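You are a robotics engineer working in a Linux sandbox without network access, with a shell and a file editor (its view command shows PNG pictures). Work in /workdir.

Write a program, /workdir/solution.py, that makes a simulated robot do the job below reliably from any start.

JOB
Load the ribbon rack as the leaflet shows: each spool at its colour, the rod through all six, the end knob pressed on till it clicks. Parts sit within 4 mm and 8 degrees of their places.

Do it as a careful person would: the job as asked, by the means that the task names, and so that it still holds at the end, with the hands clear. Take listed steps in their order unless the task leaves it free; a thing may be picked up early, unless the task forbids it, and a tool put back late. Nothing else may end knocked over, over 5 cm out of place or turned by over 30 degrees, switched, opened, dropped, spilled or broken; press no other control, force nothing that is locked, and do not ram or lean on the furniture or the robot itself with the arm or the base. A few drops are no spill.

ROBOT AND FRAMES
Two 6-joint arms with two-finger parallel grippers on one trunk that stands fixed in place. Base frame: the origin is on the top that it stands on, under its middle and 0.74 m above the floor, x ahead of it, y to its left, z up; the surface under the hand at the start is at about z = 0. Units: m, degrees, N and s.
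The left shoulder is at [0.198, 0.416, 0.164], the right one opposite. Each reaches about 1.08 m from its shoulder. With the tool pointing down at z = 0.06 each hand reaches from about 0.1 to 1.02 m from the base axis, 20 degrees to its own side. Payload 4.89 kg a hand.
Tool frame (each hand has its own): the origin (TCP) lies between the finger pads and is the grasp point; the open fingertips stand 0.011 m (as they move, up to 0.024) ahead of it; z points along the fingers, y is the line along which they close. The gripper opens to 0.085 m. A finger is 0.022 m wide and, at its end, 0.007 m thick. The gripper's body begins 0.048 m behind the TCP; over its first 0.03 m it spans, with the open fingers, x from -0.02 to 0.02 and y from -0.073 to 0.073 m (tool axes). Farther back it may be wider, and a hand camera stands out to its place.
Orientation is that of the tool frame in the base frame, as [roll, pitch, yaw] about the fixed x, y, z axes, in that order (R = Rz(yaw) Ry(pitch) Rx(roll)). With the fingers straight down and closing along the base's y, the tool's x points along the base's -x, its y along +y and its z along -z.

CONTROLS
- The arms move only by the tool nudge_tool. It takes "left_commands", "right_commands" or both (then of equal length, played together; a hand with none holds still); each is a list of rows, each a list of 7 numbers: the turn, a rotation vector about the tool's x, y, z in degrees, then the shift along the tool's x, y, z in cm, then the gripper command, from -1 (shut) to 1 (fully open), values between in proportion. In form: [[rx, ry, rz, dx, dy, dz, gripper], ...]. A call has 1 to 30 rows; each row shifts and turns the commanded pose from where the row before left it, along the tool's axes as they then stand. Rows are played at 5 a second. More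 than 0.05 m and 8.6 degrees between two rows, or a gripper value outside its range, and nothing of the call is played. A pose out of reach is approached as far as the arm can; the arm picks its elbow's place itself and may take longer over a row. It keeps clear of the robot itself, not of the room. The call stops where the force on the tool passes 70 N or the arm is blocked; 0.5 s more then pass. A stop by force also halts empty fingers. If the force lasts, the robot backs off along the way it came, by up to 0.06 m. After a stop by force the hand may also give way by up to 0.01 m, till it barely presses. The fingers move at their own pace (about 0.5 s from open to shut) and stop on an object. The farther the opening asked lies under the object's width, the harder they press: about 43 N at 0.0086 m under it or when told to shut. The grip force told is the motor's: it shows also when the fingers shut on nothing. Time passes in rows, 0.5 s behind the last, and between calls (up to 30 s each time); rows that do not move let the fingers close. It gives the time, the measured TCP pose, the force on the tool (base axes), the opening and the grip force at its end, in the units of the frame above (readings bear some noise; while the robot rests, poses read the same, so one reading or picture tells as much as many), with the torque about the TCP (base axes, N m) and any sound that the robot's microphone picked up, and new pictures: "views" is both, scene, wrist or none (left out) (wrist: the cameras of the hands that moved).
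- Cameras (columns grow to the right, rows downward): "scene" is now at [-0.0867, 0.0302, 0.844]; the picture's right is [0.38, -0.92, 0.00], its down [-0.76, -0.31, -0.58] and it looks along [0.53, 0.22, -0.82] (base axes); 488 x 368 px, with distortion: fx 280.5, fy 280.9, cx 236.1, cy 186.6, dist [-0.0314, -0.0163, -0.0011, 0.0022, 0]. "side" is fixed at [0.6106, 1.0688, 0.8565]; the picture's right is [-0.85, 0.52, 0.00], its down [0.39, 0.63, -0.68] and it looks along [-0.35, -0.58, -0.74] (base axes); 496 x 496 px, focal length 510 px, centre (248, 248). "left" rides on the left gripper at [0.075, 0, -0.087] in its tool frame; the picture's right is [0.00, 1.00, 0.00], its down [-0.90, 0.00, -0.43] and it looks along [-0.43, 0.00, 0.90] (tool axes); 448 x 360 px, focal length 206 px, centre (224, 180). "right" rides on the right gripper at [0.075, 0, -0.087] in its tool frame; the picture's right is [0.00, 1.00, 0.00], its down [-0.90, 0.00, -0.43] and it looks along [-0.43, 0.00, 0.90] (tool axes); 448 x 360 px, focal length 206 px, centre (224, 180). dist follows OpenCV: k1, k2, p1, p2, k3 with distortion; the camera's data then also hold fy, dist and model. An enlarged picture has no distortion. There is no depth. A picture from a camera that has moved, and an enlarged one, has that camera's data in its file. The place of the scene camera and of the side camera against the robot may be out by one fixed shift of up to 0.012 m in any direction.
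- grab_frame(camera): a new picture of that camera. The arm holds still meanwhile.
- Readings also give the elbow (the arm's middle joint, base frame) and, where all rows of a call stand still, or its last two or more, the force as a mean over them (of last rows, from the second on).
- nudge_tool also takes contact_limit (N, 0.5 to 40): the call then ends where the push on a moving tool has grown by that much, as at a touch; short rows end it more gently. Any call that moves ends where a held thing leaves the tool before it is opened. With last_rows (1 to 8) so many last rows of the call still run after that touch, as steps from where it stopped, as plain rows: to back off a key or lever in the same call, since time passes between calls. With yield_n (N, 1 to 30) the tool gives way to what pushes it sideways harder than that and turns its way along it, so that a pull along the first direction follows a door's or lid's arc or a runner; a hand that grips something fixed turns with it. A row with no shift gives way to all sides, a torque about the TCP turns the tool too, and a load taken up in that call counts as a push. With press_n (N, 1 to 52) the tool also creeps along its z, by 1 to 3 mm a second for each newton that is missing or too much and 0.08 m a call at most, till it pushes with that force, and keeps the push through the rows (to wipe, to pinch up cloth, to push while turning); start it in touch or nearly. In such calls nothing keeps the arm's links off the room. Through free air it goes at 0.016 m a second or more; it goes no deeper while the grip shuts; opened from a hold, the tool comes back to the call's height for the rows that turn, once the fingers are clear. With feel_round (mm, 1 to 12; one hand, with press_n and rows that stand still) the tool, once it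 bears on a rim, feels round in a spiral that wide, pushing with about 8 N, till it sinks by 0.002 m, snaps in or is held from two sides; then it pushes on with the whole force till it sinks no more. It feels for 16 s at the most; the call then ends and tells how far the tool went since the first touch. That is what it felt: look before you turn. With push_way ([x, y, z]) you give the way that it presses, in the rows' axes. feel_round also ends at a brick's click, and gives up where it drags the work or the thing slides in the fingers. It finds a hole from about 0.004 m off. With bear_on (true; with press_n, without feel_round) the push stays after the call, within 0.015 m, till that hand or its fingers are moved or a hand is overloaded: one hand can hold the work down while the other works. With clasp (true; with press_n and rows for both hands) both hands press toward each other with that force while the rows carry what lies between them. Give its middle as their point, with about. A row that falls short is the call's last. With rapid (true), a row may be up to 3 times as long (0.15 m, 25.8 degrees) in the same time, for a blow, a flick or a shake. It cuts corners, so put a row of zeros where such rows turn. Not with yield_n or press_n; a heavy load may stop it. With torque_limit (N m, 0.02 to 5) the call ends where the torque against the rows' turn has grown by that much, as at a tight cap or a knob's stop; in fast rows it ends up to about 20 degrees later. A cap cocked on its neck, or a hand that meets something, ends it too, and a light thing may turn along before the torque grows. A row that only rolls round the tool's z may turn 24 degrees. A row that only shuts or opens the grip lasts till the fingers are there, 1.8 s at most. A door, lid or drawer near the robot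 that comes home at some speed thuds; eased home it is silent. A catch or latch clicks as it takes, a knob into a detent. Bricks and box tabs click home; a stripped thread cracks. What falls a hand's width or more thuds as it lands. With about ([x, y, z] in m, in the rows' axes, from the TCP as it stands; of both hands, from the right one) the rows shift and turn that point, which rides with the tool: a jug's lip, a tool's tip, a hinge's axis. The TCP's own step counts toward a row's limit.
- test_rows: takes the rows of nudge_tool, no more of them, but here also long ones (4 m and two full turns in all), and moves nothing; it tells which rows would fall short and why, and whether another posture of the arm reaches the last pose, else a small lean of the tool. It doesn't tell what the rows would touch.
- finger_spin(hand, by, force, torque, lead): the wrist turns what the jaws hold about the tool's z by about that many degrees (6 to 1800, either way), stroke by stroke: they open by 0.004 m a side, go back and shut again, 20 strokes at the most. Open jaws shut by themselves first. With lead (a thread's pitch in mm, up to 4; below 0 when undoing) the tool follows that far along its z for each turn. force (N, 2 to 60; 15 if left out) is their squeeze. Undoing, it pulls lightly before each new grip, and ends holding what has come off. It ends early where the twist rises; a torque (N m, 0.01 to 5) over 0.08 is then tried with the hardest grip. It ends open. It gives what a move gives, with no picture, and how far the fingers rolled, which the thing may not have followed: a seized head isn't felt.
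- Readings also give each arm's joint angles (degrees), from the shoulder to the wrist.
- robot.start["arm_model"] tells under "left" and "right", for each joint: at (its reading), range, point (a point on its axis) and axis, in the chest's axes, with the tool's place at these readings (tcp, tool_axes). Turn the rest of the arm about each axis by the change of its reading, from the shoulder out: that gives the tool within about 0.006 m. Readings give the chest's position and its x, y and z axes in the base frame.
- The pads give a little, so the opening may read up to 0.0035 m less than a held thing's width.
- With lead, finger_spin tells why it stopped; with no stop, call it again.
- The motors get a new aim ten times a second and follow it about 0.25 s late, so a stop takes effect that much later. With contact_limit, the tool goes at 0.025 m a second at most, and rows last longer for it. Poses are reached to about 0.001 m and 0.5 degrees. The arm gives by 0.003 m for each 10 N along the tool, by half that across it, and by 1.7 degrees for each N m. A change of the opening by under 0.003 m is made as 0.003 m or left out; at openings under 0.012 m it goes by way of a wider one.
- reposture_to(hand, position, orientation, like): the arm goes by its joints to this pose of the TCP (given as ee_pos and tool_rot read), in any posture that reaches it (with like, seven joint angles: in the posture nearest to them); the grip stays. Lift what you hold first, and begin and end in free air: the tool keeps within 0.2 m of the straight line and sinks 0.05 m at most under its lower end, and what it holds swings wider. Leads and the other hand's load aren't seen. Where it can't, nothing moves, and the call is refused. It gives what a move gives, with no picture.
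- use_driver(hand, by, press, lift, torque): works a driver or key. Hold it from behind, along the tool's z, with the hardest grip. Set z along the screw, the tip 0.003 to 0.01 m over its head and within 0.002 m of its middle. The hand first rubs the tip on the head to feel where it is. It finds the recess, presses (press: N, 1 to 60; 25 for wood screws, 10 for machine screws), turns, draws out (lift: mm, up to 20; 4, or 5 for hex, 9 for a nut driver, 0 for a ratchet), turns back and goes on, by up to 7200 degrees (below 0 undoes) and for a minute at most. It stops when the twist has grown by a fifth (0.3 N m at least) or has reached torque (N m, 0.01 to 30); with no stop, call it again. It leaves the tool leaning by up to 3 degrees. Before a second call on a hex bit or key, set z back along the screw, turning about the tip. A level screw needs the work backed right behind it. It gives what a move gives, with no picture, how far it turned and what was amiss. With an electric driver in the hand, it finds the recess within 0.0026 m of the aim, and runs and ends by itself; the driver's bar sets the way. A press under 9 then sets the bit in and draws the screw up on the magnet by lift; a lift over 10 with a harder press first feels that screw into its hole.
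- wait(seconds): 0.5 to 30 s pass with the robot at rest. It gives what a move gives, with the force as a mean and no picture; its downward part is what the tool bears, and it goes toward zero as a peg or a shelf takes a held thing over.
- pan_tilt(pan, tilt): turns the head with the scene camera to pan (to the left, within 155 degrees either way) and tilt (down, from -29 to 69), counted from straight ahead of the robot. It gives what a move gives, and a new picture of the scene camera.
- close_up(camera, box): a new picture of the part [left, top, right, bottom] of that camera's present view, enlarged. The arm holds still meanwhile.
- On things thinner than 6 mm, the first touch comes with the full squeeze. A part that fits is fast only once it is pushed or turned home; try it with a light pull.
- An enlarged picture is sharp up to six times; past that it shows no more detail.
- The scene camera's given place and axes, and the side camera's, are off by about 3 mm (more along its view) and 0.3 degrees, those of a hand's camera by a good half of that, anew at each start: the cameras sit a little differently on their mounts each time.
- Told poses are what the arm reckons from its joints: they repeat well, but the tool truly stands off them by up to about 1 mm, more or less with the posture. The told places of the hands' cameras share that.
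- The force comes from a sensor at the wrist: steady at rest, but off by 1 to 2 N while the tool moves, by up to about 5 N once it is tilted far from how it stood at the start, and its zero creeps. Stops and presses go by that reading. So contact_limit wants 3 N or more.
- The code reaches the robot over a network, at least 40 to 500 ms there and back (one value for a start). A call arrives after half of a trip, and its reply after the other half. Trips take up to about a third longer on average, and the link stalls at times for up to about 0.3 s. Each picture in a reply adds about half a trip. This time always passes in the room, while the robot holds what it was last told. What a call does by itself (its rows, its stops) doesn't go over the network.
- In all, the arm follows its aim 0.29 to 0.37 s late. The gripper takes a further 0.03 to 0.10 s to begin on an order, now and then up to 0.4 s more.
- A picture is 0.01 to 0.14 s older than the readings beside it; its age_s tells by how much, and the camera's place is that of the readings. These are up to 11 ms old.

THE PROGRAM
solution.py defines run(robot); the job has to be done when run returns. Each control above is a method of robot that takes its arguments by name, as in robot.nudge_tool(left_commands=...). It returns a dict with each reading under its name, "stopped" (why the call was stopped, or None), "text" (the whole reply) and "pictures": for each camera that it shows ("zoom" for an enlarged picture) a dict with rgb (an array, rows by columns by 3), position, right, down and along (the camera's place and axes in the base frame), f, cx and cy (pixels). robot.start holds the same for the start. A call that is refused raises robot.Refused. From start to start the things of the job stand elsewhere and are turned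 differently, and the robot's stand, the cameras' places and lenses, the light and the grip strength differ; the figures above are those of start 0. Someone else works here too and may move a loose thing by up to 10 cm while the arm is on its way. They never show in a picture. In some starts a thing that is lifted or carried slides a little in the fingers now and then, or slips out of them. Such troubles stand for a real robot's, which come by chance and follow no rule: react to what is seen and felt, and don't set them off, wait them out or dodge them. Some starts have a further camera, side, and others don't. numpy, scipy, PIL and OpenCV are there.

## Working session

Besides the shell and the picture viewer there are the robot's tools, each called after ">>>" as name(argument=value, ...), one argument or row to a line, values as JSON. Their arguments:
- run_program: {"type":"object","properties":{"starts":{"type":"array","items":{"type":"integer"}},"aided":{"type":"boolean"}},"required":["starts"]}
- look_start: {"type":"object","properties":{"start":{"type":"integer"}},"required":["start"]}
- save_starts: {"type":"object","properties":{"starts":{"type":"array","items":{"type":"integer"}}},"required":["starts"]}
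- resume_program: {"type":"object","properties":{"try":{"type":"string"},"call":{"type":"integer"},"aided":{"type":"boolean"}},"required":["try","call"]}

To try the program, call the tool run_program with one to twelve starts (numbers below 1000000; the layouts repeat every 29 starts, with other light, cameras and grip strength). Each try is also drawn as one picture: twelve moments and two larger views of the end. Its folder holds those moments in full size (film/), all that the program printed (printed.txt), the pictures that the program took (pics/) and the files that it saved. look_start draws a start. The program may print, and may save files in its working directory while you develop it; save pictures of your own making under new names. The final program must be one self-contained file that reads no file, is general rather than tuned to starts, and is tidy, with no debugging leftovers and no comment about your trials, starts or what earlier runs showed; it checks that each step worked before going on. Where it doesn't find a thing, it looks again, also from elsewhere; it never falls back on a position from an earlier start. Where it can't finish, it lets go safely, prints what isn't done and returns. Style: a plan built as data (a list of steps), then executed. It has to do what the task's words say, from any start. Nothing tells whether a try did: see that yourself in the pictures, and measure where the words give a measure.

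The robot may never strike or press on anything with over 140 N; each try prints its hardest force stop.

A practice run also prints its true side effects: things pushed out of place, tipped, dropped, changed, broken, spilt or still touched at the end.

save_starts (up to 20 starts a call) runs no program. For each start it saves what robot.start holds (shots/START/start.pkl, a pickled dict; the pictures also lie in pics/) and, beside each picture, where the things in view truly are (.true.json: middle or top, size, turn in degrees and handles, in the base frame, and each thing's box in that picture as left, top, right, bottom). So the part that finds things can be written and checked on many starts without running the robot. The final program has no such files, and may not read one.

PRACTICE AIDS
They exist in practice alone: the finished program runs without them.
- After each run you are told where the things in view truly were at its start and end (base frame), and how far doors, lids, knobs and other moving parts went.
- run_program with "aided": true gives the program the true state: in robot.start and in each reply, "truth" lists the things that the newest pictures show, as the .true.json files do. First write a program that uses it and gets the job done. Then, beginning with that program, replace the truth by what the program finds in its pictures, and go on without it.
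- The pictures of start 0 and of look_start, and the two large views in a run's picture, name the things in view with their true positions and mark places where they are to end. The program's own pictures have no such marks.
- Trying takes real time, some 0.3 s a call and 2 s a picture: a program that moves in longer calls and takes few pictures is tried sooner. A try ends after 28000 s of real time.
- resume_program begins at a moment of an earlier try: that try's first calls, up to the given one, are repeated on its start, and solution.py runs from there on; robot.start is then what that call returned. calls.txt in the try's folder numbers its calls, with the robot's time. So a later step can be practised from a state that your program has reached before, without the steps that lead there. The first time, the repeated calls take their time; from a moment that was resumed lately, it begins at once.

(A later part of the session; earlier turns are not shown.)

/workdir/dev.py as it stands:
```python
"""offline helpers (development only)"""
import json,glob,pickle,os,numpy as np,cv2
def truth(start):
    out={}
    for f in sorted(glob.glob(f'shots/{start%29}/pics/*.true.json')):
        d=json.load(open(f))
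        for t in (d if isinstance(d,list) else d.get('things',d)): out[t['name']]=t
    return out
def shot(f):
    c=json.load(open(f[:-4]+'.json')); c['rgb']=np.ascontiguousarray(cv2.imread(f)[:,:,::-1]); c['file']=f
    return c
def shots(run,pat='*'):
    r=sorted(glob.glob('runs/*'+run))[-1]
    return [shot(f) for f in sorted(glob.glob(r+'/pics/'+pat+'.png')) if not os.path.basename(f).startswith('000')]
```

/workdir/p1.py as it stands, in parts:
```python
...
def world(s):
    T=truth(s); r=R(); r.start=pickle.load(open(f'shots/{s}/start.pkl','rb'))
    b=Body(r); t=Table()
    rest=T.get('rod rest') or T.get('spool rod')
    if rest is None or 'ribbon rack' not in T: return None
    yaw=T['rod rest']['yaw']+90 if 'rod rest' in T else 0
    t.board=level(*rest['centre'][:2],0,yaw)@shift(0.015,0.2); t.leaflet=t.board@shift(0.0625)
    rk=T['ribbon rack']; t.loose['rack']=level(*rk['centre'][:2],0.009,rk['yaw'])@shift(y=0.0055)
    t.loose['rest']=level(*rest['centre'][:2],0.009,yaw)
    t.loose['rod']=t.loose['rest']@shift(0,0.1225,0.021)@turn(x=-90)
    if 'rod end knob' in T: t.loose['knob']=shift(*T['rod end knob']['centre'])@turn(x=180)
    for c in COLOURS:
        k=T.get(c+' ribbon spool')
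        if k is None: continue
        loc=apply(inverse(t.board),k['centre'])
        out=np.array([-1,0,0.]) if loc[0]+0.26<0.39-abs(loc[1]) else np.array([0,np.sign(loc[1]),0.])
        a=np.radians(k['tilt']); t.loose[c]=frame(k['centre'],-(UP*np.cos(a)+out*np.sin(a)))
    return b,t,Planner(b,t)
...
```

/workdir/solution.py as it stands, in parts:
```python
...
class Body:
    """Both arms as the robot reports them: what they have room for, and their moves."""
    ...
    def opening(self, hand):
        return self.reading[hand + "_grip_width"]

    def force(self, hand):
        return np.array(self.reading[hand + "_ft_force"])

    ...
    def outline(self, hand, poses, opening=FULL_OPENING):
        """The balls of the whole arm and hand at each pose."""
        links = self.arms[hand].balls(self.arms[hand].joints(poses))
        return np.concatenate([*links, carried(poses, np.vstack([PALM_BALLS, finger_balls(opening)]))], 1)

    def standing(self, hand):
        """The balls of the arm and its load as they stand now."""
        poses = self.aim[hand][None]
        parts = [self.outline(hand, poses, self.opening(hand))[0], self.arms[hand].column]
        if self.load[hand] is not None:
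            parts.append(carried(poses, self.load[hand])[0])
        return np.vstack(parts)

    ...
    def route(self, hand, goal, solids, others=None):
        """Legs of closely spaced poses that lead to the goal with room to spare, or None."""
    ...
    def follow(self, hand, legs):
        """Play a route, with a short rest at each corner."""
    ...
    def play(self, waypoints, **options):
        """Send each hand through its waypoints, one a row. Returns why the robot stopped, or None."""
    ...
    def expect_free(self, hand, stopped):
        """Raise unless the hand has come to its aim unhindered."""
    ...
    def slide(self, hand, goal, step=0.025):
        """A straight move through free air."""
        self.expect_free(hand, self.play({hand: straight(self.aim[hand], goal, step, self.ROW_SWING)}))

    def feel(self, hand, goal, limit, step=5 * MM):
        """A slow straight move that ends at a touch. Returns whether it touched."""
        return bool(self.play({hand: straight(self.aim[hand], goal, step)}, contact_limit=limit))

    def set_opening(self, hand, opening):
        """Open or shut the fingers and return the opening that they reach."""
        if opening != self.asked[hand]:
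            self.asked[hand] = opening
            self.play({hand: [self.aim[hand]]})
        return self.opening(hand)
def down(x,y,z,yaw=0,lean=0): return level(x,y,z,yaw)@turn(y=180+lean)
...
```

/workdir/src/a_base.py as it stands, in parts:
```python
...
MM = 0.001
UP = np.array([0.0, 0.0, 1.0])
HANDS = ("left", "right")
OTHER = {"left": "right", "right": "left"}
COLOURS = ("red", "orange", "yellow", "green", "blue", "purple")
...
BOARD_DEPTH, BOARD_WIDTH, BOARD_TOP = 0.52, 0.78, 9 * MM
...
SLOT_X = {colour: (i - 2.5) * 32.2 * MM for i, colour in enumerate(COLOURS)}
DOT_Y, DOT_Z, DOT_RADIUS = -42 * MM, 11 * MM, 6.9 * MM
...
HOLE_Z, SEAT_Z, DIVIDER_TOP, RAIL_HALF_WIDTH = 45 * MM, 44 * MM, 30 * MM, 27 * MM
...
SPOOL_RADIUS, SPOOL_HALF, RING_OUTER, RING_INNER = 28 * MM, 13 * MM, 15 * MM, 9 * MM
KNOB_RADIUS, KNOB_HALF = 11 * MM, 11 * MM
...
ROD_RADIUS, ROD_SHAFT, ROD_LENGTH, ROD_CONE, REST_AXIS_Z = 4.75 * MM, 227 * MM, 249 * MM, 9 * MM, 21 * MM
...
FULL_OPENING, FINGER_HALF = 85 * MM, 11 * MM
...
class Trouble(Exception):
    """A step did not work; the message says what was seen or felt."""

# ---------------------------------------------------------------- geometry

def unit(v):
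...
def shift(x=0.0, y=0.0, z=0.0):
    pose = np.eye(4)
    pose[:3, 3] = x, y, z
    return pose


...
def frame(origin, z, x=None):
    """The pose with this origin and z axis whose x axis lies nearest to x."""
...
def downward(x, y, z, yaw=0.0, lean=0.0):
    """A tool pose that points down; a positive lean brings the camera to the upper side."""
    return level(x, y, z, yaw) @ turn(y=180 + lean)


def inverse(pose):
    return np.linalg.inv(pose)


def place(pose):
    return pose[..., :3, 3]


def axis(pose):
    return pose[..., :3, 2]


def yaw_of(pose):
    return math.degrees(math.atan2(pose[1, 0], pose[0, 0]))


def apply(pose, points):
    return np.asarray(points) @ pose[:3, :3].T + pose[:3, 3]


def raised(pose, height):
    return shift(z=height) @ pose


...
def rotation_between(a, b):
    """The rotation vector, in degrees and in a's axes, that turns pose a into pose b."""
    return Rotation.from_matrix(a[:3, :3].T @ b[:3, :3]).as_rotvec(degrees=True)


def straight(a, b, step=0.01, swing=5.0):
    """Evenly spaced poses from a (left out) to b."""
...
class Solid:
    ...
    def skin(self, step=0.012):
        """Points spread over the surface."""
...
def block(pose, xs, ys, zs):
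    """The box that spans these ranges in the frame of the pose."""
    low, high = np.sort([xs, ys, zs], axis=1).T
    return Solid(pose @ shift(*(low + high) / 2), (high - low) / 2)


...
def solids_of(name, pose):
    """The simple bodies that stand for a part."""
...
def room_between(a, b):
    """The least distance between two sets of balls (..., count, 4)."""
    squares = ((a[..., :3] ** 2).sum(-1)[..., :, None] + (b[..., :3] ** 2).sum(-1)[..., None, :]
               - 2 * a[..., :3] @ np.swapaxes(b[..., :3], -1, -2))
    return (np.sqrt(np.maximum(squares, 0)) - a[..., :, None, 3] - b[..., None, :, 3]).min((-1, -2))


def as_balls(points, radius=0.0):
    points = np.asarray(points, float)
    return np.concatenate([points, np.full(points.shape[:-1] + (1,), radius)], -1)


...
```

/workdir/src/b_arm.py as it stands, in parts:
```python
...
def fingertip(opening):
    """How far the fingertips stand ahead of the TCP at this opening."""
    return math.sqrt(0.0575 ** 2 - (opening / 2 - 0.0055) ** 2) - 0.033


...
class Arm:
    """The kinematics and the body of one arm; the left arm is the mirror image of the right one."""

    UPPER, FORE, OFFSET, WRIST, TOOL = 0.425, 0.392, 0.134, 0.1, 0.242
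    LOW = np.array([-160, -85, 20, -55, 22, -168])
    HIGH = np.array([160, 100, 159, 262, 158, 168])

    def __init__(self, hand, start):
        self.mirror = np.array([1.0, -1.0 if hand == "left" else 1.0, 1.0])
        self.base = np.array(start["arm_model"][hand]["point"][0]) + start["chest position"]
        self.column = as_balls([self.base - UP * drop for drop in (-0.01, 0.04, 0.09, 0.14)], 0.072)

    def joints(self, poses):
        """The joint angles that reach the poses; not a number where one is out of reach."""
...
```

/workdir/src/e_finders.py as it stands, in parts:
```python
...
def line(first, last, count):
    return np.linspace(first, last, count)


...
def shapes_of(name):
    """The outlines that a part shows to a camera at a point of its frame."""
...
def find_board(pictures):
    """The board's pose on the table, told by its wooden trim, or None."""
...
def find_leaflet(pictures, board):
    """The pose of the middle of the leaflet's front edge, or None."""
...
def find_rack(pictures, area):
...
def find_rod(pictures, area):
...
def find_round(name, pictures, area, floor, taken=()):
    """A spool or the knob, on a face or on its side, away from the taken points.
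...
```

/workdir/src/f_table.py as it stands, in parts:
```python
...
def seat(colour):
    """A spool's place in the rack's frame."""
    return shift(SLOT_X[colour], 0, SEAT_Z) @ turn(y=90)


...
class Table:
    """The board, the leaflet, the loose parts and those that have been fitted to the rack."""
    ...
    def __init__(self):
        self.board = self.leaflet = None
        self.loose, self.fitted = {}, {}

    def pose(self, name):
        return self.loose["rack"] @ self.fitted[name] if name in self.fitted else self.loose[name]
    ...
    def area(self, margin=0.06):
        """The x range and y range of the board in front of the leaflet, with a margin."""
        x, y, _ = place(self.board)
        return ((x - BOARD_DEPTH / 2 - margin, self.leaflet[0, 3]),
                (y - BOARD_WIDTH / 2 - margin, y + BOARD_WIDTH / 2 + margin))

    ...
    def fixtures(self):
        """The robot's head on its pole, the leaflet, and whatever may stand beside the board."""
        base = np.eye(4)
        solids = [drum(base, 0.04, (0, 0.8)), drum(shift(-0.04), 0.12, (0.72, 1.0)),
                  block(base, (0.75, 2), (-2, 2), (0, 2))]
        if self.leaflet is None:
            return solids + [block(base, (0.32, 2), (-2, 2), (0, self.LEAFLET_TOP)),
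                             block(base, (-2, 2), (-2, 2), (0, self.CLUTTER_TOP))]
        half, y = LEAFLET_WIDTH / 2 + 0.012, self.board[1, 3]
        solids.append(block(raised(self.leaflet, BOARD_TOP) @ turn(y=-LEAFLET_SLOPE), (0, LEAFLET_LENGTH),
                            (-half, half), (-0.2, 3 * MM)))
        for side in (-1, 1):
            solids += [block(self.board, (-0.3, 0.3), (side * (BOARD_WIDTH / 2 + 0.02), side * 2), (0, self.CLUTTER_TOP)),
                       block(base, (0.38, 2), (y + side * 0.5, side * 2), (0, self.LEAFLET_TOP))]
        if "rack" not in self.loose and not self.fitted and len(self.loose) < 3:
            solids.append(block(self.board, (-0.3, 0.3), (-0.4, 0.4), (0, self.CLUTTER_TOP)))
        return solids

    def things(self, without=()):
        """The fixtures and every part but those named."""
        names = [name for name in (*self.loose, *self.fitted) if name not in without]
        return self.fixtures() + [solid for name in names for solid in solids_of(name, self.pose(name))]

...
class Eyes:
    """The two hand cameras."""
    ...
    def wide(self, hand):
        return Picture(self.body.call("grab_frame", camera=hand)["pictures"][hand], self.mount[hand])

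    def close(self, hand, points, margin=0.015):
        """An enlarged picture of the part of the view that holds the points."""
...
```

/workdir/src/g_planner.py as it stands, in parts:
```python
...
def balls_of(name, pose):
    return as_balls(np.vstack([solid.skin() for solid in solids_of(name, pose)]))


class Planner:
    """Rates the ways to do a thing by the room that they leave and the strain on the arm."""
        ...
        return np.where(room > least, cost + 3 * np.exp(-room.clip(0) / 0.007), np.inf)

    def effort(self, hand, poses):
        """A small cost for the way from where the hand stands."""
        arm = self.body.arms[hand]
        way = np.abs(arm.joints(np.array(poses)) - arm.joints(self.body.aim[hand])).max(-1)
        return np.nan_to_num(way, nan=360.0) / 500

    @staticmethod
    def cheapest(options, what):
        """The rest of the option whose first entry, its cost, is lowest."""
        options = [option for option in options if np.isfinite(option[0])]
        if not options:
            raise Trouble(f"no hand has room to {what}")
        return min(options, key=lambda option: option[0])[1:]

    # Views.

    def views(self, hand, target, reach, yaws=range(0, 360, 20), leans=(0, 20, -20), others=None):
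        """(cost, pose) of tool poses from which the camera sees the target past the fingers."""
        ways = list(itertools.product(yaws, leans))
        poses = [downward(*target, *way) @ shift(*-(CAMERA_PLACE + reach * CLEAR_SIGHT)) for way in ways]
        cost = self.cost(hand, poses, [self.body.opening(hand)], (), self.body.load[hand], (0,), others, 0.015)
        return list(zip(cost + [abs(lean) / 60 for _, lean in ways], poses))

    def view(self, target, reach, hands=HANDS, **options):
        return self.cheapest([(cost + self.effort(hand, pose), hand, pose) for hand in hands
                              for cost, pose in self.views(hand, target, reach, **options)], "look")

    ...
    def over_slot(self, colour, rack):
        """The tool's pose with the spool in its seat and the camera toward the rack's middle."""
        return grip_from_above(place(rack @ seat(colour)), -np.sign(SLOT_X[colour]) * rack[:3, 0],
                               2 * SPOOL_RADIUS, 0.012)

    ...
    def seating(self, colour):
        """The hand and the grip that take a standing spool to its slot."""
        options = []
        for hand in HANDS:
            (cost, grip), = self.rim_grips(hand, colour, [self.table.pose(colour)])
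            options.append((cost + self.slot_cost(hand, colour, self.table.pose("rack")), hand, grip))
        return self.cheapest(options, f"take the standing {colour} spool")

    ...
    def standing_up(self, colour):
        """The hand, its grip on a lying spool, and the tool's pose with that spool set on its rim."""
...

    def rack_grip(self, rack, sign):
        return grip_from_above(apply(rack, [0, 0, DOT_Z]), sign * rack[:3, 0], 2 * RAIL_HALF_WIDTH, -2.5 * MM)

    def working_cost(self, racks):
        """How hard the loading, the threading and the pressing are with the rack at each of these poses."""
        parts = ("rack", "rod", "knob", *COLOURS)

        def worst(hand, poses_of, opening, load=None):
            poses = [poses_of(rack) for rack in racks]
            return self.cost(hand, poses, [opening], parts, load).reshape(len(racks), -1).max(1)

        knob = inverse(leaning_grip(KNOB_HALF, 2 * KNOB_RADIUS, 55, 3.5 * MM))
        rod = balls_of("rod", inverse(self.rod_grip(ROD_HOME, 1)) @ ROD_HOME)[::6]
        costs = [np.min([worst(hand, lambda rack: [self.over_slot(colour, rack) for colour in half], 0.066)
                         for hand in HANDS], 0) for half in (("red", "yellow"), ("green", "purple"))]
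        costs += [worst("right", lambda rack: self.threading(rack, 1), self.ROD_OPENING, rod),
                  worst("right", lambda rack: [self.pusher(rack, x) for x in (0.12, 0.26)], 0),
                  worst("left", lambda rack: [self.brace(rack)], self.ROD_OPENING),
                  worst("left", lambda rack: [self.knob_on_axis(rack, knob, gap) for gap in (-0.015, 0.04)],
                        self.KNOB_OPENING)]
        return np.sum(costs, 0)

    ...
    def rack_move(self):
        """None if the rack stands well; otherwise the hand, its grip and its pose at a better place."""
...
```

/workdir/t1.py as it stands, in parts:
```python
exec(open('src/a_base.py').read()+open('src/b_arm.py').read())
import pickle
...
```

View /workdir/start0/pics/000_side.png

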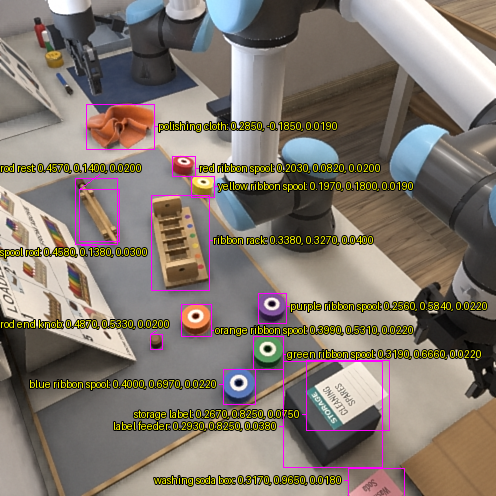

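```bash
cd /workdir && python3 - <<'EOF'
s=open('src/g_planner.py').read()
old=s[s.index('    def rack_grip(self'):s.index('    def working_cost')]
new='''    @staticmethod
    def rack_grip(x, yaw, lean):
        """The tool's pose in the rack's frame with the fingers on the rails at x."""
        corner = FINGER_HALF * np.sign(lean)
        return (downward(x, 0, DOT_Z + 2.5 * MM + abs(corner * math.sin(math.radians(lean))), yaw, lean)
                @ shift(z=-fingertip(2 * RAIL_HALF_WIDTH)))

'''
new='''    @staticmethod
    def rack_grip(x, yaw, lean):
        """The tool's pose in the rack's frame with the fingers on the rails at x."""
        height = DOT_Z + 2.5 * MM + FINGER_HALF * abs(math.sin(math.radians(lean)))
        return downward(x, 0, height, yaw, lean) @ shift(z=-fingertip(2 * RAIL_HALF_WIDTH))

'''
s=s.replace(old,new)
old=s[s.index('        options = []\n        for hand, sign in itertools.product(HANDS, (-1, 1)):'):]
new='''        options, best = [], np.argsort(costs)[:20]
        for hand, x, yaw, lean in itertools.product(HANDS, (0, -0.032, 0.032), (0, 180), (0, -14, 14)):
            grip = self.rack_grip(x, yaw, lean)
            poses = np.array([now, *(racks[i] for i in best)]) @ grip
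            at_grip, *at_goals = self.cost(hand, poses, [self.RACK_OPENING], ["rack"])
            joints = self.body.arms[hand].joints(poses)
            totals = (at_grip + costs[best] + at_goals + np.nan_to_num(np.abs(joints[1:] - joints[0]).max(-1)) / 200
                      + abs(x) * 15 + abs(lean) / 25)
            options += [(total, hand, poses[0], goal) for total, goal in zip(totals, poses[1:])]
        return self.cheapest(options, "turn the rack")
'''
s=s.replace(old,new)
open('src/g_planner.py','w').write(s)
s=open('src/f_table.py').read()
old=s[s.index('        for side in (-1, 1):\n            solids += [block(self.board'):s.index('    def things(')]
new='''        across = [apply(inverse(self.board), place(self.pose(name)))[1] for name in COLOURS if name in self.loose]
        for side in (-1, 1):
            clear = max([BOARD_WIDTH / 2 + 0.02] + [side * spool + 0.042 for spool in across])
            solids += [block(self.board, (-0.3, 0.3), (side * clear, side * 2), (0, self.CLUTTER_TOP)),
                       block(base, (0.38, 2), (y + side * 0.5, side * 2), (0, self.LEAFLET_TOP))]
        if not self.surveyed:
            solids.append(block(self.board, (-0.32, 0.3), (-0.45, 0.45), (0, self.CLUTTER_TOP)))
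        return solids

'''
s=s.replace(old,new).replace('''        self.loose, self.fitted = {}, {}
''','''        self.loose, self.fitted = {}, {}
        self.surveyed = False
''')
open('src/f_table.py','w').write(s)
s=open('p1.py').read().replace("b=Body(r); t=Table()","b=Body(r); t=Table(); t.surveyed=True")
open('p1.py','w').write(s)
s=open('src/b_arm.py').read().replace("HIGH = np.array([160, 100, 159, 262, 158, 168])","HIGH = np.array([160, 100, 161, 262, 158, 170])").replace("-55, 22, -168])","-55, 22, -170])")
open('src/b_arm.py','w').write(s)
EOF
cat > src/h_hands.py <<'EOF'


# ---------------------------------------------------------------- moving about, looking, taking and setting down

def around(pose, margin):
    """The x range and y range around a pose."""
    return tuple((middle - margin, middle + margin) for middle in place(pose)[:2])


def key_points(name, pose):
    """Points that a picture of the part has to hold."""
    if name == "rack":
        return apply(pose, [(SLOT_X[colour], DOT_Y, DOT_Z) for colour in COLOURS])
    return np.vstack([solid.skin(0.03) for solid in solids_of(name, pose)])


class Worker:
    """The robot at its table: what every step of the job is made of."""

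    ARM_GAP, TOUCH = 0.04, 5.0

    def __init__(self, robot):
        self.body, self.table = Body(robot), Table()
        self.eyes, self.planner = Eyes(self.body), Planner(self.body, self.table)
        self.held = {hand: None for hand in HANDS}

    # Moving about.

    def travel(self, hand, goal, then=(), other_stays=False):
        """Take the hand to the goal, with the other arm clear of it there and at the poses that follow."""
        body, other = self.body, OTHER[hand]
        needed = body.outline(hand, np.array([goal, *then])).reshape(-1, 4)
        if not other_stays and room_between(needed, body.standing(other)) < self.ARM_GAP:
            self.park(other, needed)
        legs = body.route(hand, goal, self.table.solids(), body.standing(other))
        if legs is None and not other_stays:
            self.park(other, np.vstack([needed, body.standing(hand)]))
            legs = body.route(hand, goal, self.table.solids(), body.standing(other))
        if legs is None:
            raise Trouble(f"the {hand} hand finds no free way")
        body.follow(hand, legs)

    def park(self, hand, needed):
        """Take the arm up and away from the balls that mark the room needed."""
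        body, arm = self.body, self.body.arms[hand]
        now, solids = arm.joints(body.aim[hand]), self.table.solids()
        joints = np.array([(pan, lift, elbow, lift + elbow, 90, np.clip(now[5], -120, 120))
                           for pan in range(-105, 31, 15) for lift, elbow in ((0, 88), (-25, 105), (-15, 70))], float)
        poses = arm.poses(joints)
        gaps = np.array([room_between(balls, needed) for balls in body.outline(hand, poses)])
        merits = np.minimum(gaps, 0.2) - np.abs(joints - now).max(1) / 1500
        for i in np.argsort(-merits)[:8]:
            legs = body.route(hand, poses[i], solids, body.standing(OTHER[hand])) if gaps[i] > 0.01 else None
            if legs is not None:
                return body.follow(hand, legs)
        raise Trouble(f"the {hand} arm cannot get out of the way")

    def rise(self, hand, height):
        self.body.slide(hand, raised(self.body.aim[hand], height), 0.02)

    def approach(self, hand, goal):
        """Go straight to the goal, where nothing should be touched."""
        if self.body.feel(hand, goal, self.TOUCH):
            raise Trouble(f"the {hand} hand touched something on its way in")
        self.body.expect_free(hand, None)

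    def settle(self, hand, goal, tolerance=0.3 * MM):
        """Trim the aim until the hand reads as standing at the goal."""
        for _ in range(3):
            miss = place(goal) - place(self.body.pose(hand))
            if np.linalg.norm(miss) < tolerance:
                return
            self.approach(hand, shift(*0.7 * miss) @ self.body.aim[hand])

    # Looking.

    def locate(self, name, pictures, area):
        if name == "rack":
            return find_rack(pictures, area)
        if name == "rod":
            return find_rod(pictures, area)
        heads = []
        if name == "knob" and "rod" in {**self.table.loose, **self.table.fitted}:
            heads.append(place(self.table.pose("rod") @ shift(z=KNOB_HALF - ROD_LENGTH)))
        return find_round(name, pictures, area, self.table.floor, heads)

    def measure(self, hand, name):
        """Look at a loose part from where the hand stands. Returns how far it lies from where it was thought."""
        before = self.table.pose(name)
        middle = before @ shift(z=-ROD_LENGTH / 2) if name == "rod" else before
        pose = self.locate(name, [self.eyes.close(hand, key_points(name, before))], around(middle, 0.012))
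        if pose is None:
            pose = self.locate(name, [self.eyes.wide(hand)], around(middle, 0.12))
        if pose is None:
            raise Trouble(f"the {title(name)} is not where it was")
        if name in COLOURS or name == "knob":
            sign = np.sign(axis(pose) @ axis(before)) if name in COLOURS else 1
            spin = before[:3, 0] if abs(axis(pose) @ before[:3, 0]) < 0.9 else None
            pose = frame(place(pose), sign * axis(pose), spin)
        self.table.loose[name] = pose
        return np.linalg.norm(key_points(name, pose) - key_points(name, before), axis=1).max()

    def inspect(self, name, reach=0.22, **options):
        """Bring a camera over a loose part and measure it."""
        for _ in range(3):
            hand, pose = self.planner.view(key_points(name, self.table.pose(name)).mean(0), reach, **options)
            self.travel(hand, pose)
            if self.measure(hand, name) < 0.012:
                return hand
        raise Trouble(f"the {title(name)} does not stay in place")

    # Taking and setting down.

    def hold(self, hand, name, pose):
        """Note that the hand holds a part at this pose in its tool frame."""
        self.held[hand] = name, pose
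        self.body.load[hand] = balls_of(name, pose)

    def take(self, hand, name, grip, opening, width, look=True):
        """Grip a part at the planned pose. Returns False if the part has been moved and a new plan is due."""
        body, grip = self.body, inverse(self.table.pose(name)) @ grip
        body.set_opening(hand, opening)
        planned = self.table.pose(name) @ grip
        self.travel(hand, raised(planned, Planner.HOVER), [planned])
        if look and self.measure(hand, name) > 6 * MM:
            return False
        goal = self.table.pose(name) @ grip
        self.approach(hand, raised(goal, 0.06))
        self.approach(hand, goal)
        self.settle(hand, goal, 0.8 * MM)
        reached = body.set_opening(hand, 0.0)
        if not -3.5 * MM < reached - width < 2 * MM:
            raise Trouble(f"the fingers shut to {reached / MM:.0f} mm on the {title(name)}")
        self.hold(hand, name, inverse(body.pose(hand)) @ self.table.loose.pop(name))
        return True

    def release(self, hand, opening):
        """Open the fingers. Returns the pose of what they held."""
        _, pose = self.held[hand]
        pose = self.body.pose(hand) @ pose
        self.held[hand] = self.body.load[hand] = None
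        self.body.set_opening(hand, opening)
        return pose

    def set_down(self, hand, goal, opening):
        """Lower the held part until it bears, let go of it and rise."""
        name, _ = self.held[hand]
        self.travel(hand, raised(goal, 0.02), [goal, raised(goal, Planner.HOVER)])
        self.approach(hand, raised(goal, 6 * MM))
        self.body.feel(hand, raised(goal, -5 * MM), 4.0, 2 * MM)
        self.table.loose[name] = self.release(hand, opening)
        self.body.slide(hand, raised(self.body.aim[hand], 0.015), 5 * MM)
        self.rise(hand, Planner.HOVER - 0.015)
EOF
cat > src/i_job.py <<'EOF'


# ---------------------------------------------------------------- the steps of the job

class Job(Worker):
    """Each step looks at how things stand, does what is left of it and checks the result."""

    def find_work(self):
        body, table = self.body, self.table
        body.play({hand: straight(body.aim[hand], raised(body.aim[hand], max(0.0, 0.4 - body.aim[hand][2, 3])), 0.04)
                   for hand in HANDS})
        pictures = []
        for x, y in ((0.3, 0.35), (0.34, 0.15), (0.26, 0.5)):
            for hand, side in (("right", -1), ("left", 1)):
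                self.travel(hand, downward(x, side * y, 0.4))
                pictures.append(self.eyes.wide(hand))
            board = find_board(pictures)
            leaflet = None if board is None else find_leaflet(pictures, board)
            if leaflet is not None:
                table.board, table.leaflet = board, leaflet
                return
        raise Trouble("the board and its leaflet are not to be seen")

    def overviews(self):
        """Ever more pictures of the board, first from straight above and then from other sides."""
        (front, back), _ = self.table.area()
        for yaw, lean, spread in ((0, 0, 0.2), (180, 15, 0.3), (90, 0, 0.12), (-90, 0, 0.36)):
            pictures = []
            for y in (-spread, spread):
                middle = np.array([(front + back) / 2, self.table.board[1, 3] + y, BOARD_TOP])
                try:
                    hand, pose = self.planner.view(middle, 0.44, yaws=yaw + np.array([0, -25, 25]), leans=(lean,))
                except Trouble:
                    continue
                sight = as_balls(line(middle, middle + 0.3 * UP, 4), 0.15)
                if room_between(sight, self.body.standing(OTHER[hand])) < 0:
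                    self.park(OTHER[hand], np.vstack([sight, self.body.outline(hand, pose[None])[0]]))
                self.travel(hand, pose)
                corners = middle + [(x, y, 0) for x in (-0.19, 0.19) for y in (-0.24, 0.24)]
                pictures.append(self.eyes.close(hand, corners))
            if pictures:
                yield pictures

    def survey(self, names=("rack", "rod", "knob", *COLOURS)):
        """Find every part that is neither held nor fitted."""
        table = self.table
        missing = [name for name in names if name not in table.fitted]
        table.surveyed = False
        for pictures in self.overviews():
            for name in list(missing):
                pose = self.locate(name, pictures, table.area())
                if pose is not None:
                    table.loose[name] = pose
                    missing.remove(name)
            if not missing:
                break
        for name in missing:
            if name != "rack":
                table.loose.pop(name, None)
        if "rest" not in table.loose and "rod" in table.loose:
            rod = table.loose["rod"]
            x, y, _ = place(rod @ shift(z=-ROD_LENGTH / 2))
            table.loose["rest"] = frame((x, y, BOARD_TOP), UP, np.cross(axis(rod), UP))
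        table.surveyed = "rack" not in missing and len(names) > 1
        if "rack" in missing:
            raise Trouble("the rack is not to be seen")

    def calibrate(self, hand):
        """Learn how the hand's camera sits on its mount, from the rack's dots seen from all sides."""
        if "rack" not in self.table.loose:
            self.survey(["rack"])
        self.inspect("rack", 0.26, hands=[hand])
        rack = self.table.pose("rack")
        dots, pictures = key_points("rack", rack), []
        options = self.planner.views(hand, dots.mean(0), 0.24, range(0, 360, 15), (0, -25, 25))
        options = [(cost, pose) for cost, pose in options if np.isfinite(cost)]
        for yaw in (-135, -45, 45, 135):
            wanted = downward(0, 0, 0, yaw)
            pose, = self.planner.cheapest([(cost + np.linalg.norm(rotation_between(pose, wanted)) / 25, pose)
                                           for cost, pose in options], "look at the rack")
            self.travel(hand, pose)
            pictures.append(self.eyes.close(hand, dots))
        rack, found, mount = fit(pictures, shapes_of("rack"), rack, (0.01, 0.01, 0.5 * MM, 0, 0, 3), 6 * MM,
                                 mount_freedom=(2 * MM,) * 3 + (0.2,) * 3)
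        if np.mean(found) < 0.7:
            raise Trouble("the views of the rack do not agree")
        self.table.loose["rack"], self.eyes.mount[hand] = rack, self.eyes.mount[hand] @ mount

    def turn_rack(self):
        """Stand the rack across the board, its purple end to the right, where both ends can be reached."""
        for _ in range(4):
            self.inspect("rack")
            move = self.planner.rack_move()
            if move is None:
                return
            hand, grip, goal = move
            if self.take(hand, "rack", grip, Planner.RACK_OPENING, 2 * RAIL_HALF_WIDTH):
                self.rise(hand, 0.02)
                self.set_down(hand, goal, Planner.RACK_OPENING)
        raise Trouble("the rack does not come to stand where both its ends can be reached")

    def load_spool(self, colour):
        """Stand the spool on its rim, take it from above and lower it into the slot at its dot."""
        for _ in range(6):
            if colour not in self.table.loose:
                raise Trouble(f"the {colour} spool is not to be seen")
            if abs(axis(self.table.pose(colour))[2]) > 0.3:
                hand, grip, stand = self.planner.standing_up(colour)
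                if self.take(hand, colour, grip, Planner.SPOOL_OPENING, 2 * SPOOL_RADIUS):
                    self.rise(hand, 0.035)
                    self.set_down(hand, stand, Planner.SPOOL_OPENING)
            else:
                hand, grip = self.planner.seating(colour)
                if self.take(hand, colour, grip, Planner.SPOOL_OPENING, 2 * SPOOL_RADIUS):
                    self.rise(hand, 0.02)
                    return self.seat_spool(hand, colour)
        raise Trouble(f"the {colour} spool does not stay in place")

    def seat_spool(self, hand, colour):
        body, table = self.body, self.table
        for _ in range(4):
            over = self.planner.over_slot(colour, table.pose("rack"))
            self.travel(hand, raised(over, 0.072), [over])
            if self.measure_at_slot(hand, colour) > 5 * MM:
                continue
            rack, (_, held) = table.pose("rack"), self.held[hand]
            goal = self.planner.over_slot(colour, rack)
            goal = frame(place(rack @ seat(colour)), goal[:3, 0], -UP) @ inverse(
                frame(place(held), axis(held) * np.sign(axis(held)[0]), UP))
            inward = shift(*1.5 * MM * goal[:3, 0] * (colour in ("red", "purple")))
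            self.approach(hand, inward @ raised(goal, 0.06))
            if not body.feel(hand, inward @ raised(goal, 0.019), 4.0):
                self.settle(hand, raised(goal, 0.019))
                body.feel(hand, raised(body.aim[hand], -0.024), 4.0, 2.5 * MM)
            if body.pose(hand)[2, 3] - goal[2, 3] < 3 * MM:
                break
            body.slide(hand, raised(body.aim[hand], 0.06), 0.015)
        else:
            raise Trouble(f"the {colour} spool does not go down into its slot")
        self.release(hand, 0.068)
        table.fitted[colour] = seat(colour)
        body.slide(hand, raised(body.aim[hand], 0.03), 0.01)
        self.rise(hand, 0.05)

    def measure_at_slot(self, hand, colour):
        """Measure the held spool and the rack in one picture. Returns how far the rack had moved."""
        tool, rack, (_, held) = self.body.pose(hand), self.table.pose("rack"), self.held[hand]
        dots = key_points("rack", rack)
        near = dots[np.argsort(np.linalg.norm(dots - place(tool @ shift(0.045)), axis=1))[:4]]
        picture = self.eyes.close(hand, np.vstack([near, key_points(colour, tool @ held)]), 8 * MM)
        spool, found, _ = fit([picture], shapes_of(colour), tool @ held, (3 * MM, 0.5 * MM, 2 * MM, 0, 4, 0.5),
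                              axes=tool[:3, :3])
        if max(found) < 0.6:
            raise Trouble(f"the {colour} spool is not seen in the fingers")
        self.hold(hand, colour, inverse(tool) @ spool)
        pose, found, _ = fit([picture], shapes_of("rack"), rack, (5 * MM, 5 * MM, 0, 0, 0, 3), 5 * MM)
        if np.sum(np.greater(found, 0.6)) < 2:
            self.inspect("rack", 0.3, hands=[hand])
            return np.inf
        self.table.loose["rack"] = pose
        return np.linalg.norm(key_points("rack", pose) - dots, axis=1).max()
EOF
cat > src/j_plan.py <<'EOF'


# ---------------------------------------------------------------- the plan

PLAN = [
    ("find the board", Job.find_work),
    *[(f"check the {hand} camera", Job.calibrate, hand) for hand in HANDS],
    ("find the parts", Job.survey),
    ("stand the rack where both ends can be reached", Job.turn_rack),
    *[(f"put the {colour} spool at its dot", Job.load_spool, colour) for colour in COLOURS],
]


def run(robot):
    job = Job(robot)
    for number, (what, step, *arguments) in enumerate(PLAN):
        try:
            step(job, *arguments)
        except Trouble as trouble:
            print(f"Could not {what}: {trouble}")
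            return
EOF
python3 - <<'EOF'
s=open('/workdir/src/a_base.py').read()
s=s.replace('''# ---------------------------------------------------------------- geometry
''','''def title(name):
    return f"{name} spool" if name in COLOURS else name


# ---------------------------------------------------------------- geometry
''')
open('/workdir/src/a_base.py','w').write(s)
EOF
cat > devwrap.py <<'EOF'


# ======== development logging (not part of the final file)
import time as _time, traceback as _tb
_LOG = []
def _log(*a):
    with open("log.txt", "a") as f: print(*a, file=f)
def _pp(p):
    return "None" if p is None else f"{np.round(place(p) * 1000, 1).tolist()} z{np.round(axis(p), 3).tolist()} yaw {yaw_of(p):.1f}"
_N = [0]; _TRUTH = {}
_call = Body.call
def _logged_call(self, control, **k):
    _N[0] += 1
    r = _call(self, control, **k)
    for t in r.get("truth") or []:
        if isinstance(t, dict): _TRUTH[t["name"]] = t
    hs = [h for h in HANDS if h + "_commands" in k]
    opts = {a: b for a, b in k.items() if not a.endswith("_commands")}
    txt = " ".join(f"{h} x{len(k[h + '_commands'])} at {np.round(place(self.pose(h)) * 1000, 1).tolist()} miss {np.round((place(self.pose(h)) - place(self.aim[h])) * 1000, 1).tolist()} {np.linalg.norm(rotation_between(self.pose(h), self.aim[h])):.2f}deg F {np.round(self.force(h), 1).tolist()} w {self.opening(h) * 1000:.1f}" for h in hs)
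    extra = [l for l in r["text"].split("\n") if any(w in l.lower() for w in ("sound", "click", "thud", "heard", "short"))]
    _log(f"  #{_N[0]} t={r.get('clock')} {control} {opts or ''} {txt} {r.get('stopped') or ''} {extra or ''}")
    return r
Body.call = _logged_call
_fit = fit
_DEPTH = [0]
def fit(pictures, shapes, guess, *a, **k):
    r = _fit(pictures, shapes, guess, *a, **k)
    if not _DEPTH[0]:
        _log(f"    fit {_pp(r[0])} moved {np.round((place(r[0]) - place(guess)) * 1000, 1).tolist()} found {np.round(r[1], 2).tolist()}" + (f" mount {np.round(place(r[2]) * 1000, 2).tolist()} {np.round(rotation_between(np.eye(4), r[2]), 2).tolist()}" if "mount_freedom" in k else ""))
    return r
_locate = Worker.locate
def _logged_locate(self, name, pictures, area):
    _DEPTH[0] += 1
    try: r = _locate(self, name, pictures, area)
    finally: _DEPTH[0] -= 1
    t = _TRUTH.get({"rack": "ribbon rack", "rod": "spool rod", "knob": "rod end knob"}.get(name, name + " ribbon spool"))
    e = ""
    if t and r is not None:
        c = r @ {"rack": shift(0, -0.0055, 0.031), "rod": shift(z=-ROD_LENGTH / 2)}.get(name, np.eye(4))
        e = f"ERR {np.round((place(c) - t['centre']) * 1000, 1).tolist()} true yaw {t['yaw']} tilt {t['tilt']}"
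    _log(f"    locate {name}: {_pp(r)} {e}")
    return r
Worker.locate = _logged_locate
_tinit = Trouble.__init__
def _logged_trouble(self, *a):
    _log("!! TROUBLE", *a); _tinit(self, *a)
Trouble.__init__ = _logged_trouble
def _wrap_step(what, step):
    def f(job, *a):
        _log(f"== {what} (call {_N[0]}, cpu {_time.process_time():.0f})"); _JOB[0] = job
        return step(job, *a)
    return f
_JOB = [None]
PLAN = [(w, _wrap_step(w, s), *a) for w, s, *a in PLAN]
EOF
cat > build.sh <<'EOF'
#!/bin/bash
# ./build.sh dev | final
cd /workdir
if [ "$1" = final ]; then cat src/*.py > solution.py; else cat src/*.py devwrap.py $2 > solution.py; fi
python3 -c "import ast;ast.parse(open('solution.py').read())" && wc -l solution.py
EOF
chmod +x build.sh && ./build.sh dev && python3 p1.py 18 22 25
```

```text
1521 solution.py
18 yb=0.34 rack l 2->-99 [-0.08 -0.03] c5.2 | r:l55 c1.7l o:l45 c2.1l y:l55 c2.0l g:l45 c2.3l b:l45 c2.2l p:l55 c2.0r knob [0.5, 0.7, 0.9] 5s
22 yb=0.34 rack l -85->-90 [-0.09  0.03] c2.3 | r:l55 c1.7l o:l55 c1.6l y:l55 c1.5l g:l45 c1.6l b:l45 c1.4l p:l55 c1.5l knob [0.8, 0.8, 0.8] 6s
25 yb=-0.27 rack l -170->-78 [-0.14  0.02] c2.6 | r:r55 c1.9r o:r45 c1.6r y:r55 c1.9r g:l55 c1.4l b:l55 c1.7r p:r65 c1.4r knob [0.4, 0.5, 0.6] 6s
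```

>>> run_program(
  starts=[3],
  aided=true,
)

```text
start 3: the program ran to its end; ended at 479 s after 248 calls; force stops 0; side effects: none; picture: runs/010_start3/film.png
truly, at the start (base frame, m): ribbon rack middle [0.326, 0.366, 0.04], turned -19.0 degrees; red ribbon spool middle [0.22, 0.036, 0.022], turned 105.0 degrees; orange ribbon spool middle [0.398, 0.535, 0.022], turned -147.0 degrees; yellow ribbon spool middle [0.275, 0.231, 0.022], turned 107.0 degrees; green ribbon spool middle [0.203, 0.639, 0.02], turned -148.0 degrees; blue ribbon spool middle [0.411, 0.688, 0.022], turned 73.0 degrees; purple ribbon spool middle [0.294, 0.546, 0.022], turned 171.0 degrees; spool rod middle [0.458, 0.138, 0.03], turned 180.0 degrees; rod end knob middle [0.437, 0.614, 0.02], turned -21.0 degrees; storage label middle [0.267, 0.825, 0.075], turned -90.0 degrees; label feeder middle [0.293, 0.825, 0.038], turned -90.0 degrees; washing soda box middle [0.317, 0.965, 0.018], turned 3.0 degrees; rod rest middle [0.457, 0.14, 0.02], turned -90.0 degrees; liner box middle [0.317, 1.05, 0.02], turned -2.0 degrees; carton leaflet middle [0.516, 1.14, 0.133], turned -90.0 degrees; polishing cloth middle [0.285, -0.185, 0.019], its own corners [[0.326, -0.287, 0.002], [0.292, -0.167, 0.001], [0.291, -0.086, 0.001], [0.172, -0.256, 0.001]], 35% lying open
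truly, at the end (base frame, m): ribbon rack middle [0.393, 0.372, 0.04], turned -90.0 degrees; red ribbon spool middle [0.399, 0.452, 0.051], turned -180.0 degrees; orange ribbon spool middle [0.399, 0.42, 0.051], turned -180.0 degrees; yellow ribbon spool middle [0.399, 0.389, 0.05], turned -180.0 degrees; green ribbon spool middle [0.399, 0.355, 0.05], turned -180.0 degrees; blue ribbon spool middle [0.399, 0.323, 0.051], turned 0.0 degrees; purple ribbon spool middle [0.399, 0.292, 0.051], turned 0.0 degrees; spool rod middle [0.458, 0.138, 0.03], turned 180.0 degrees; rod end knob middle [0.437, 0.614, 0.02], turned -21.0 degrees; grey work board middle [0.472, 0.34, 0.005], turned -90.0 degrees; rod rest middle [0.457, 0.14, 0.02], turned -90.0 degrees; ribbon rack leaflet middle [0.631, 0.34, 0.142], turned -90.0 degrees; polishing kit leaflet middle [0.496, -0.52, 0.133], turned -90.0 degrees; polishing cloth middle [0.285, -0.185, 0.019], its own corners [[0.326, -0.287, 0.002], [0.292, -0.167, 0.001], [0.291, -0.086, 0.001], [0.172, -0.256, 0.001]], 35% lying open
```

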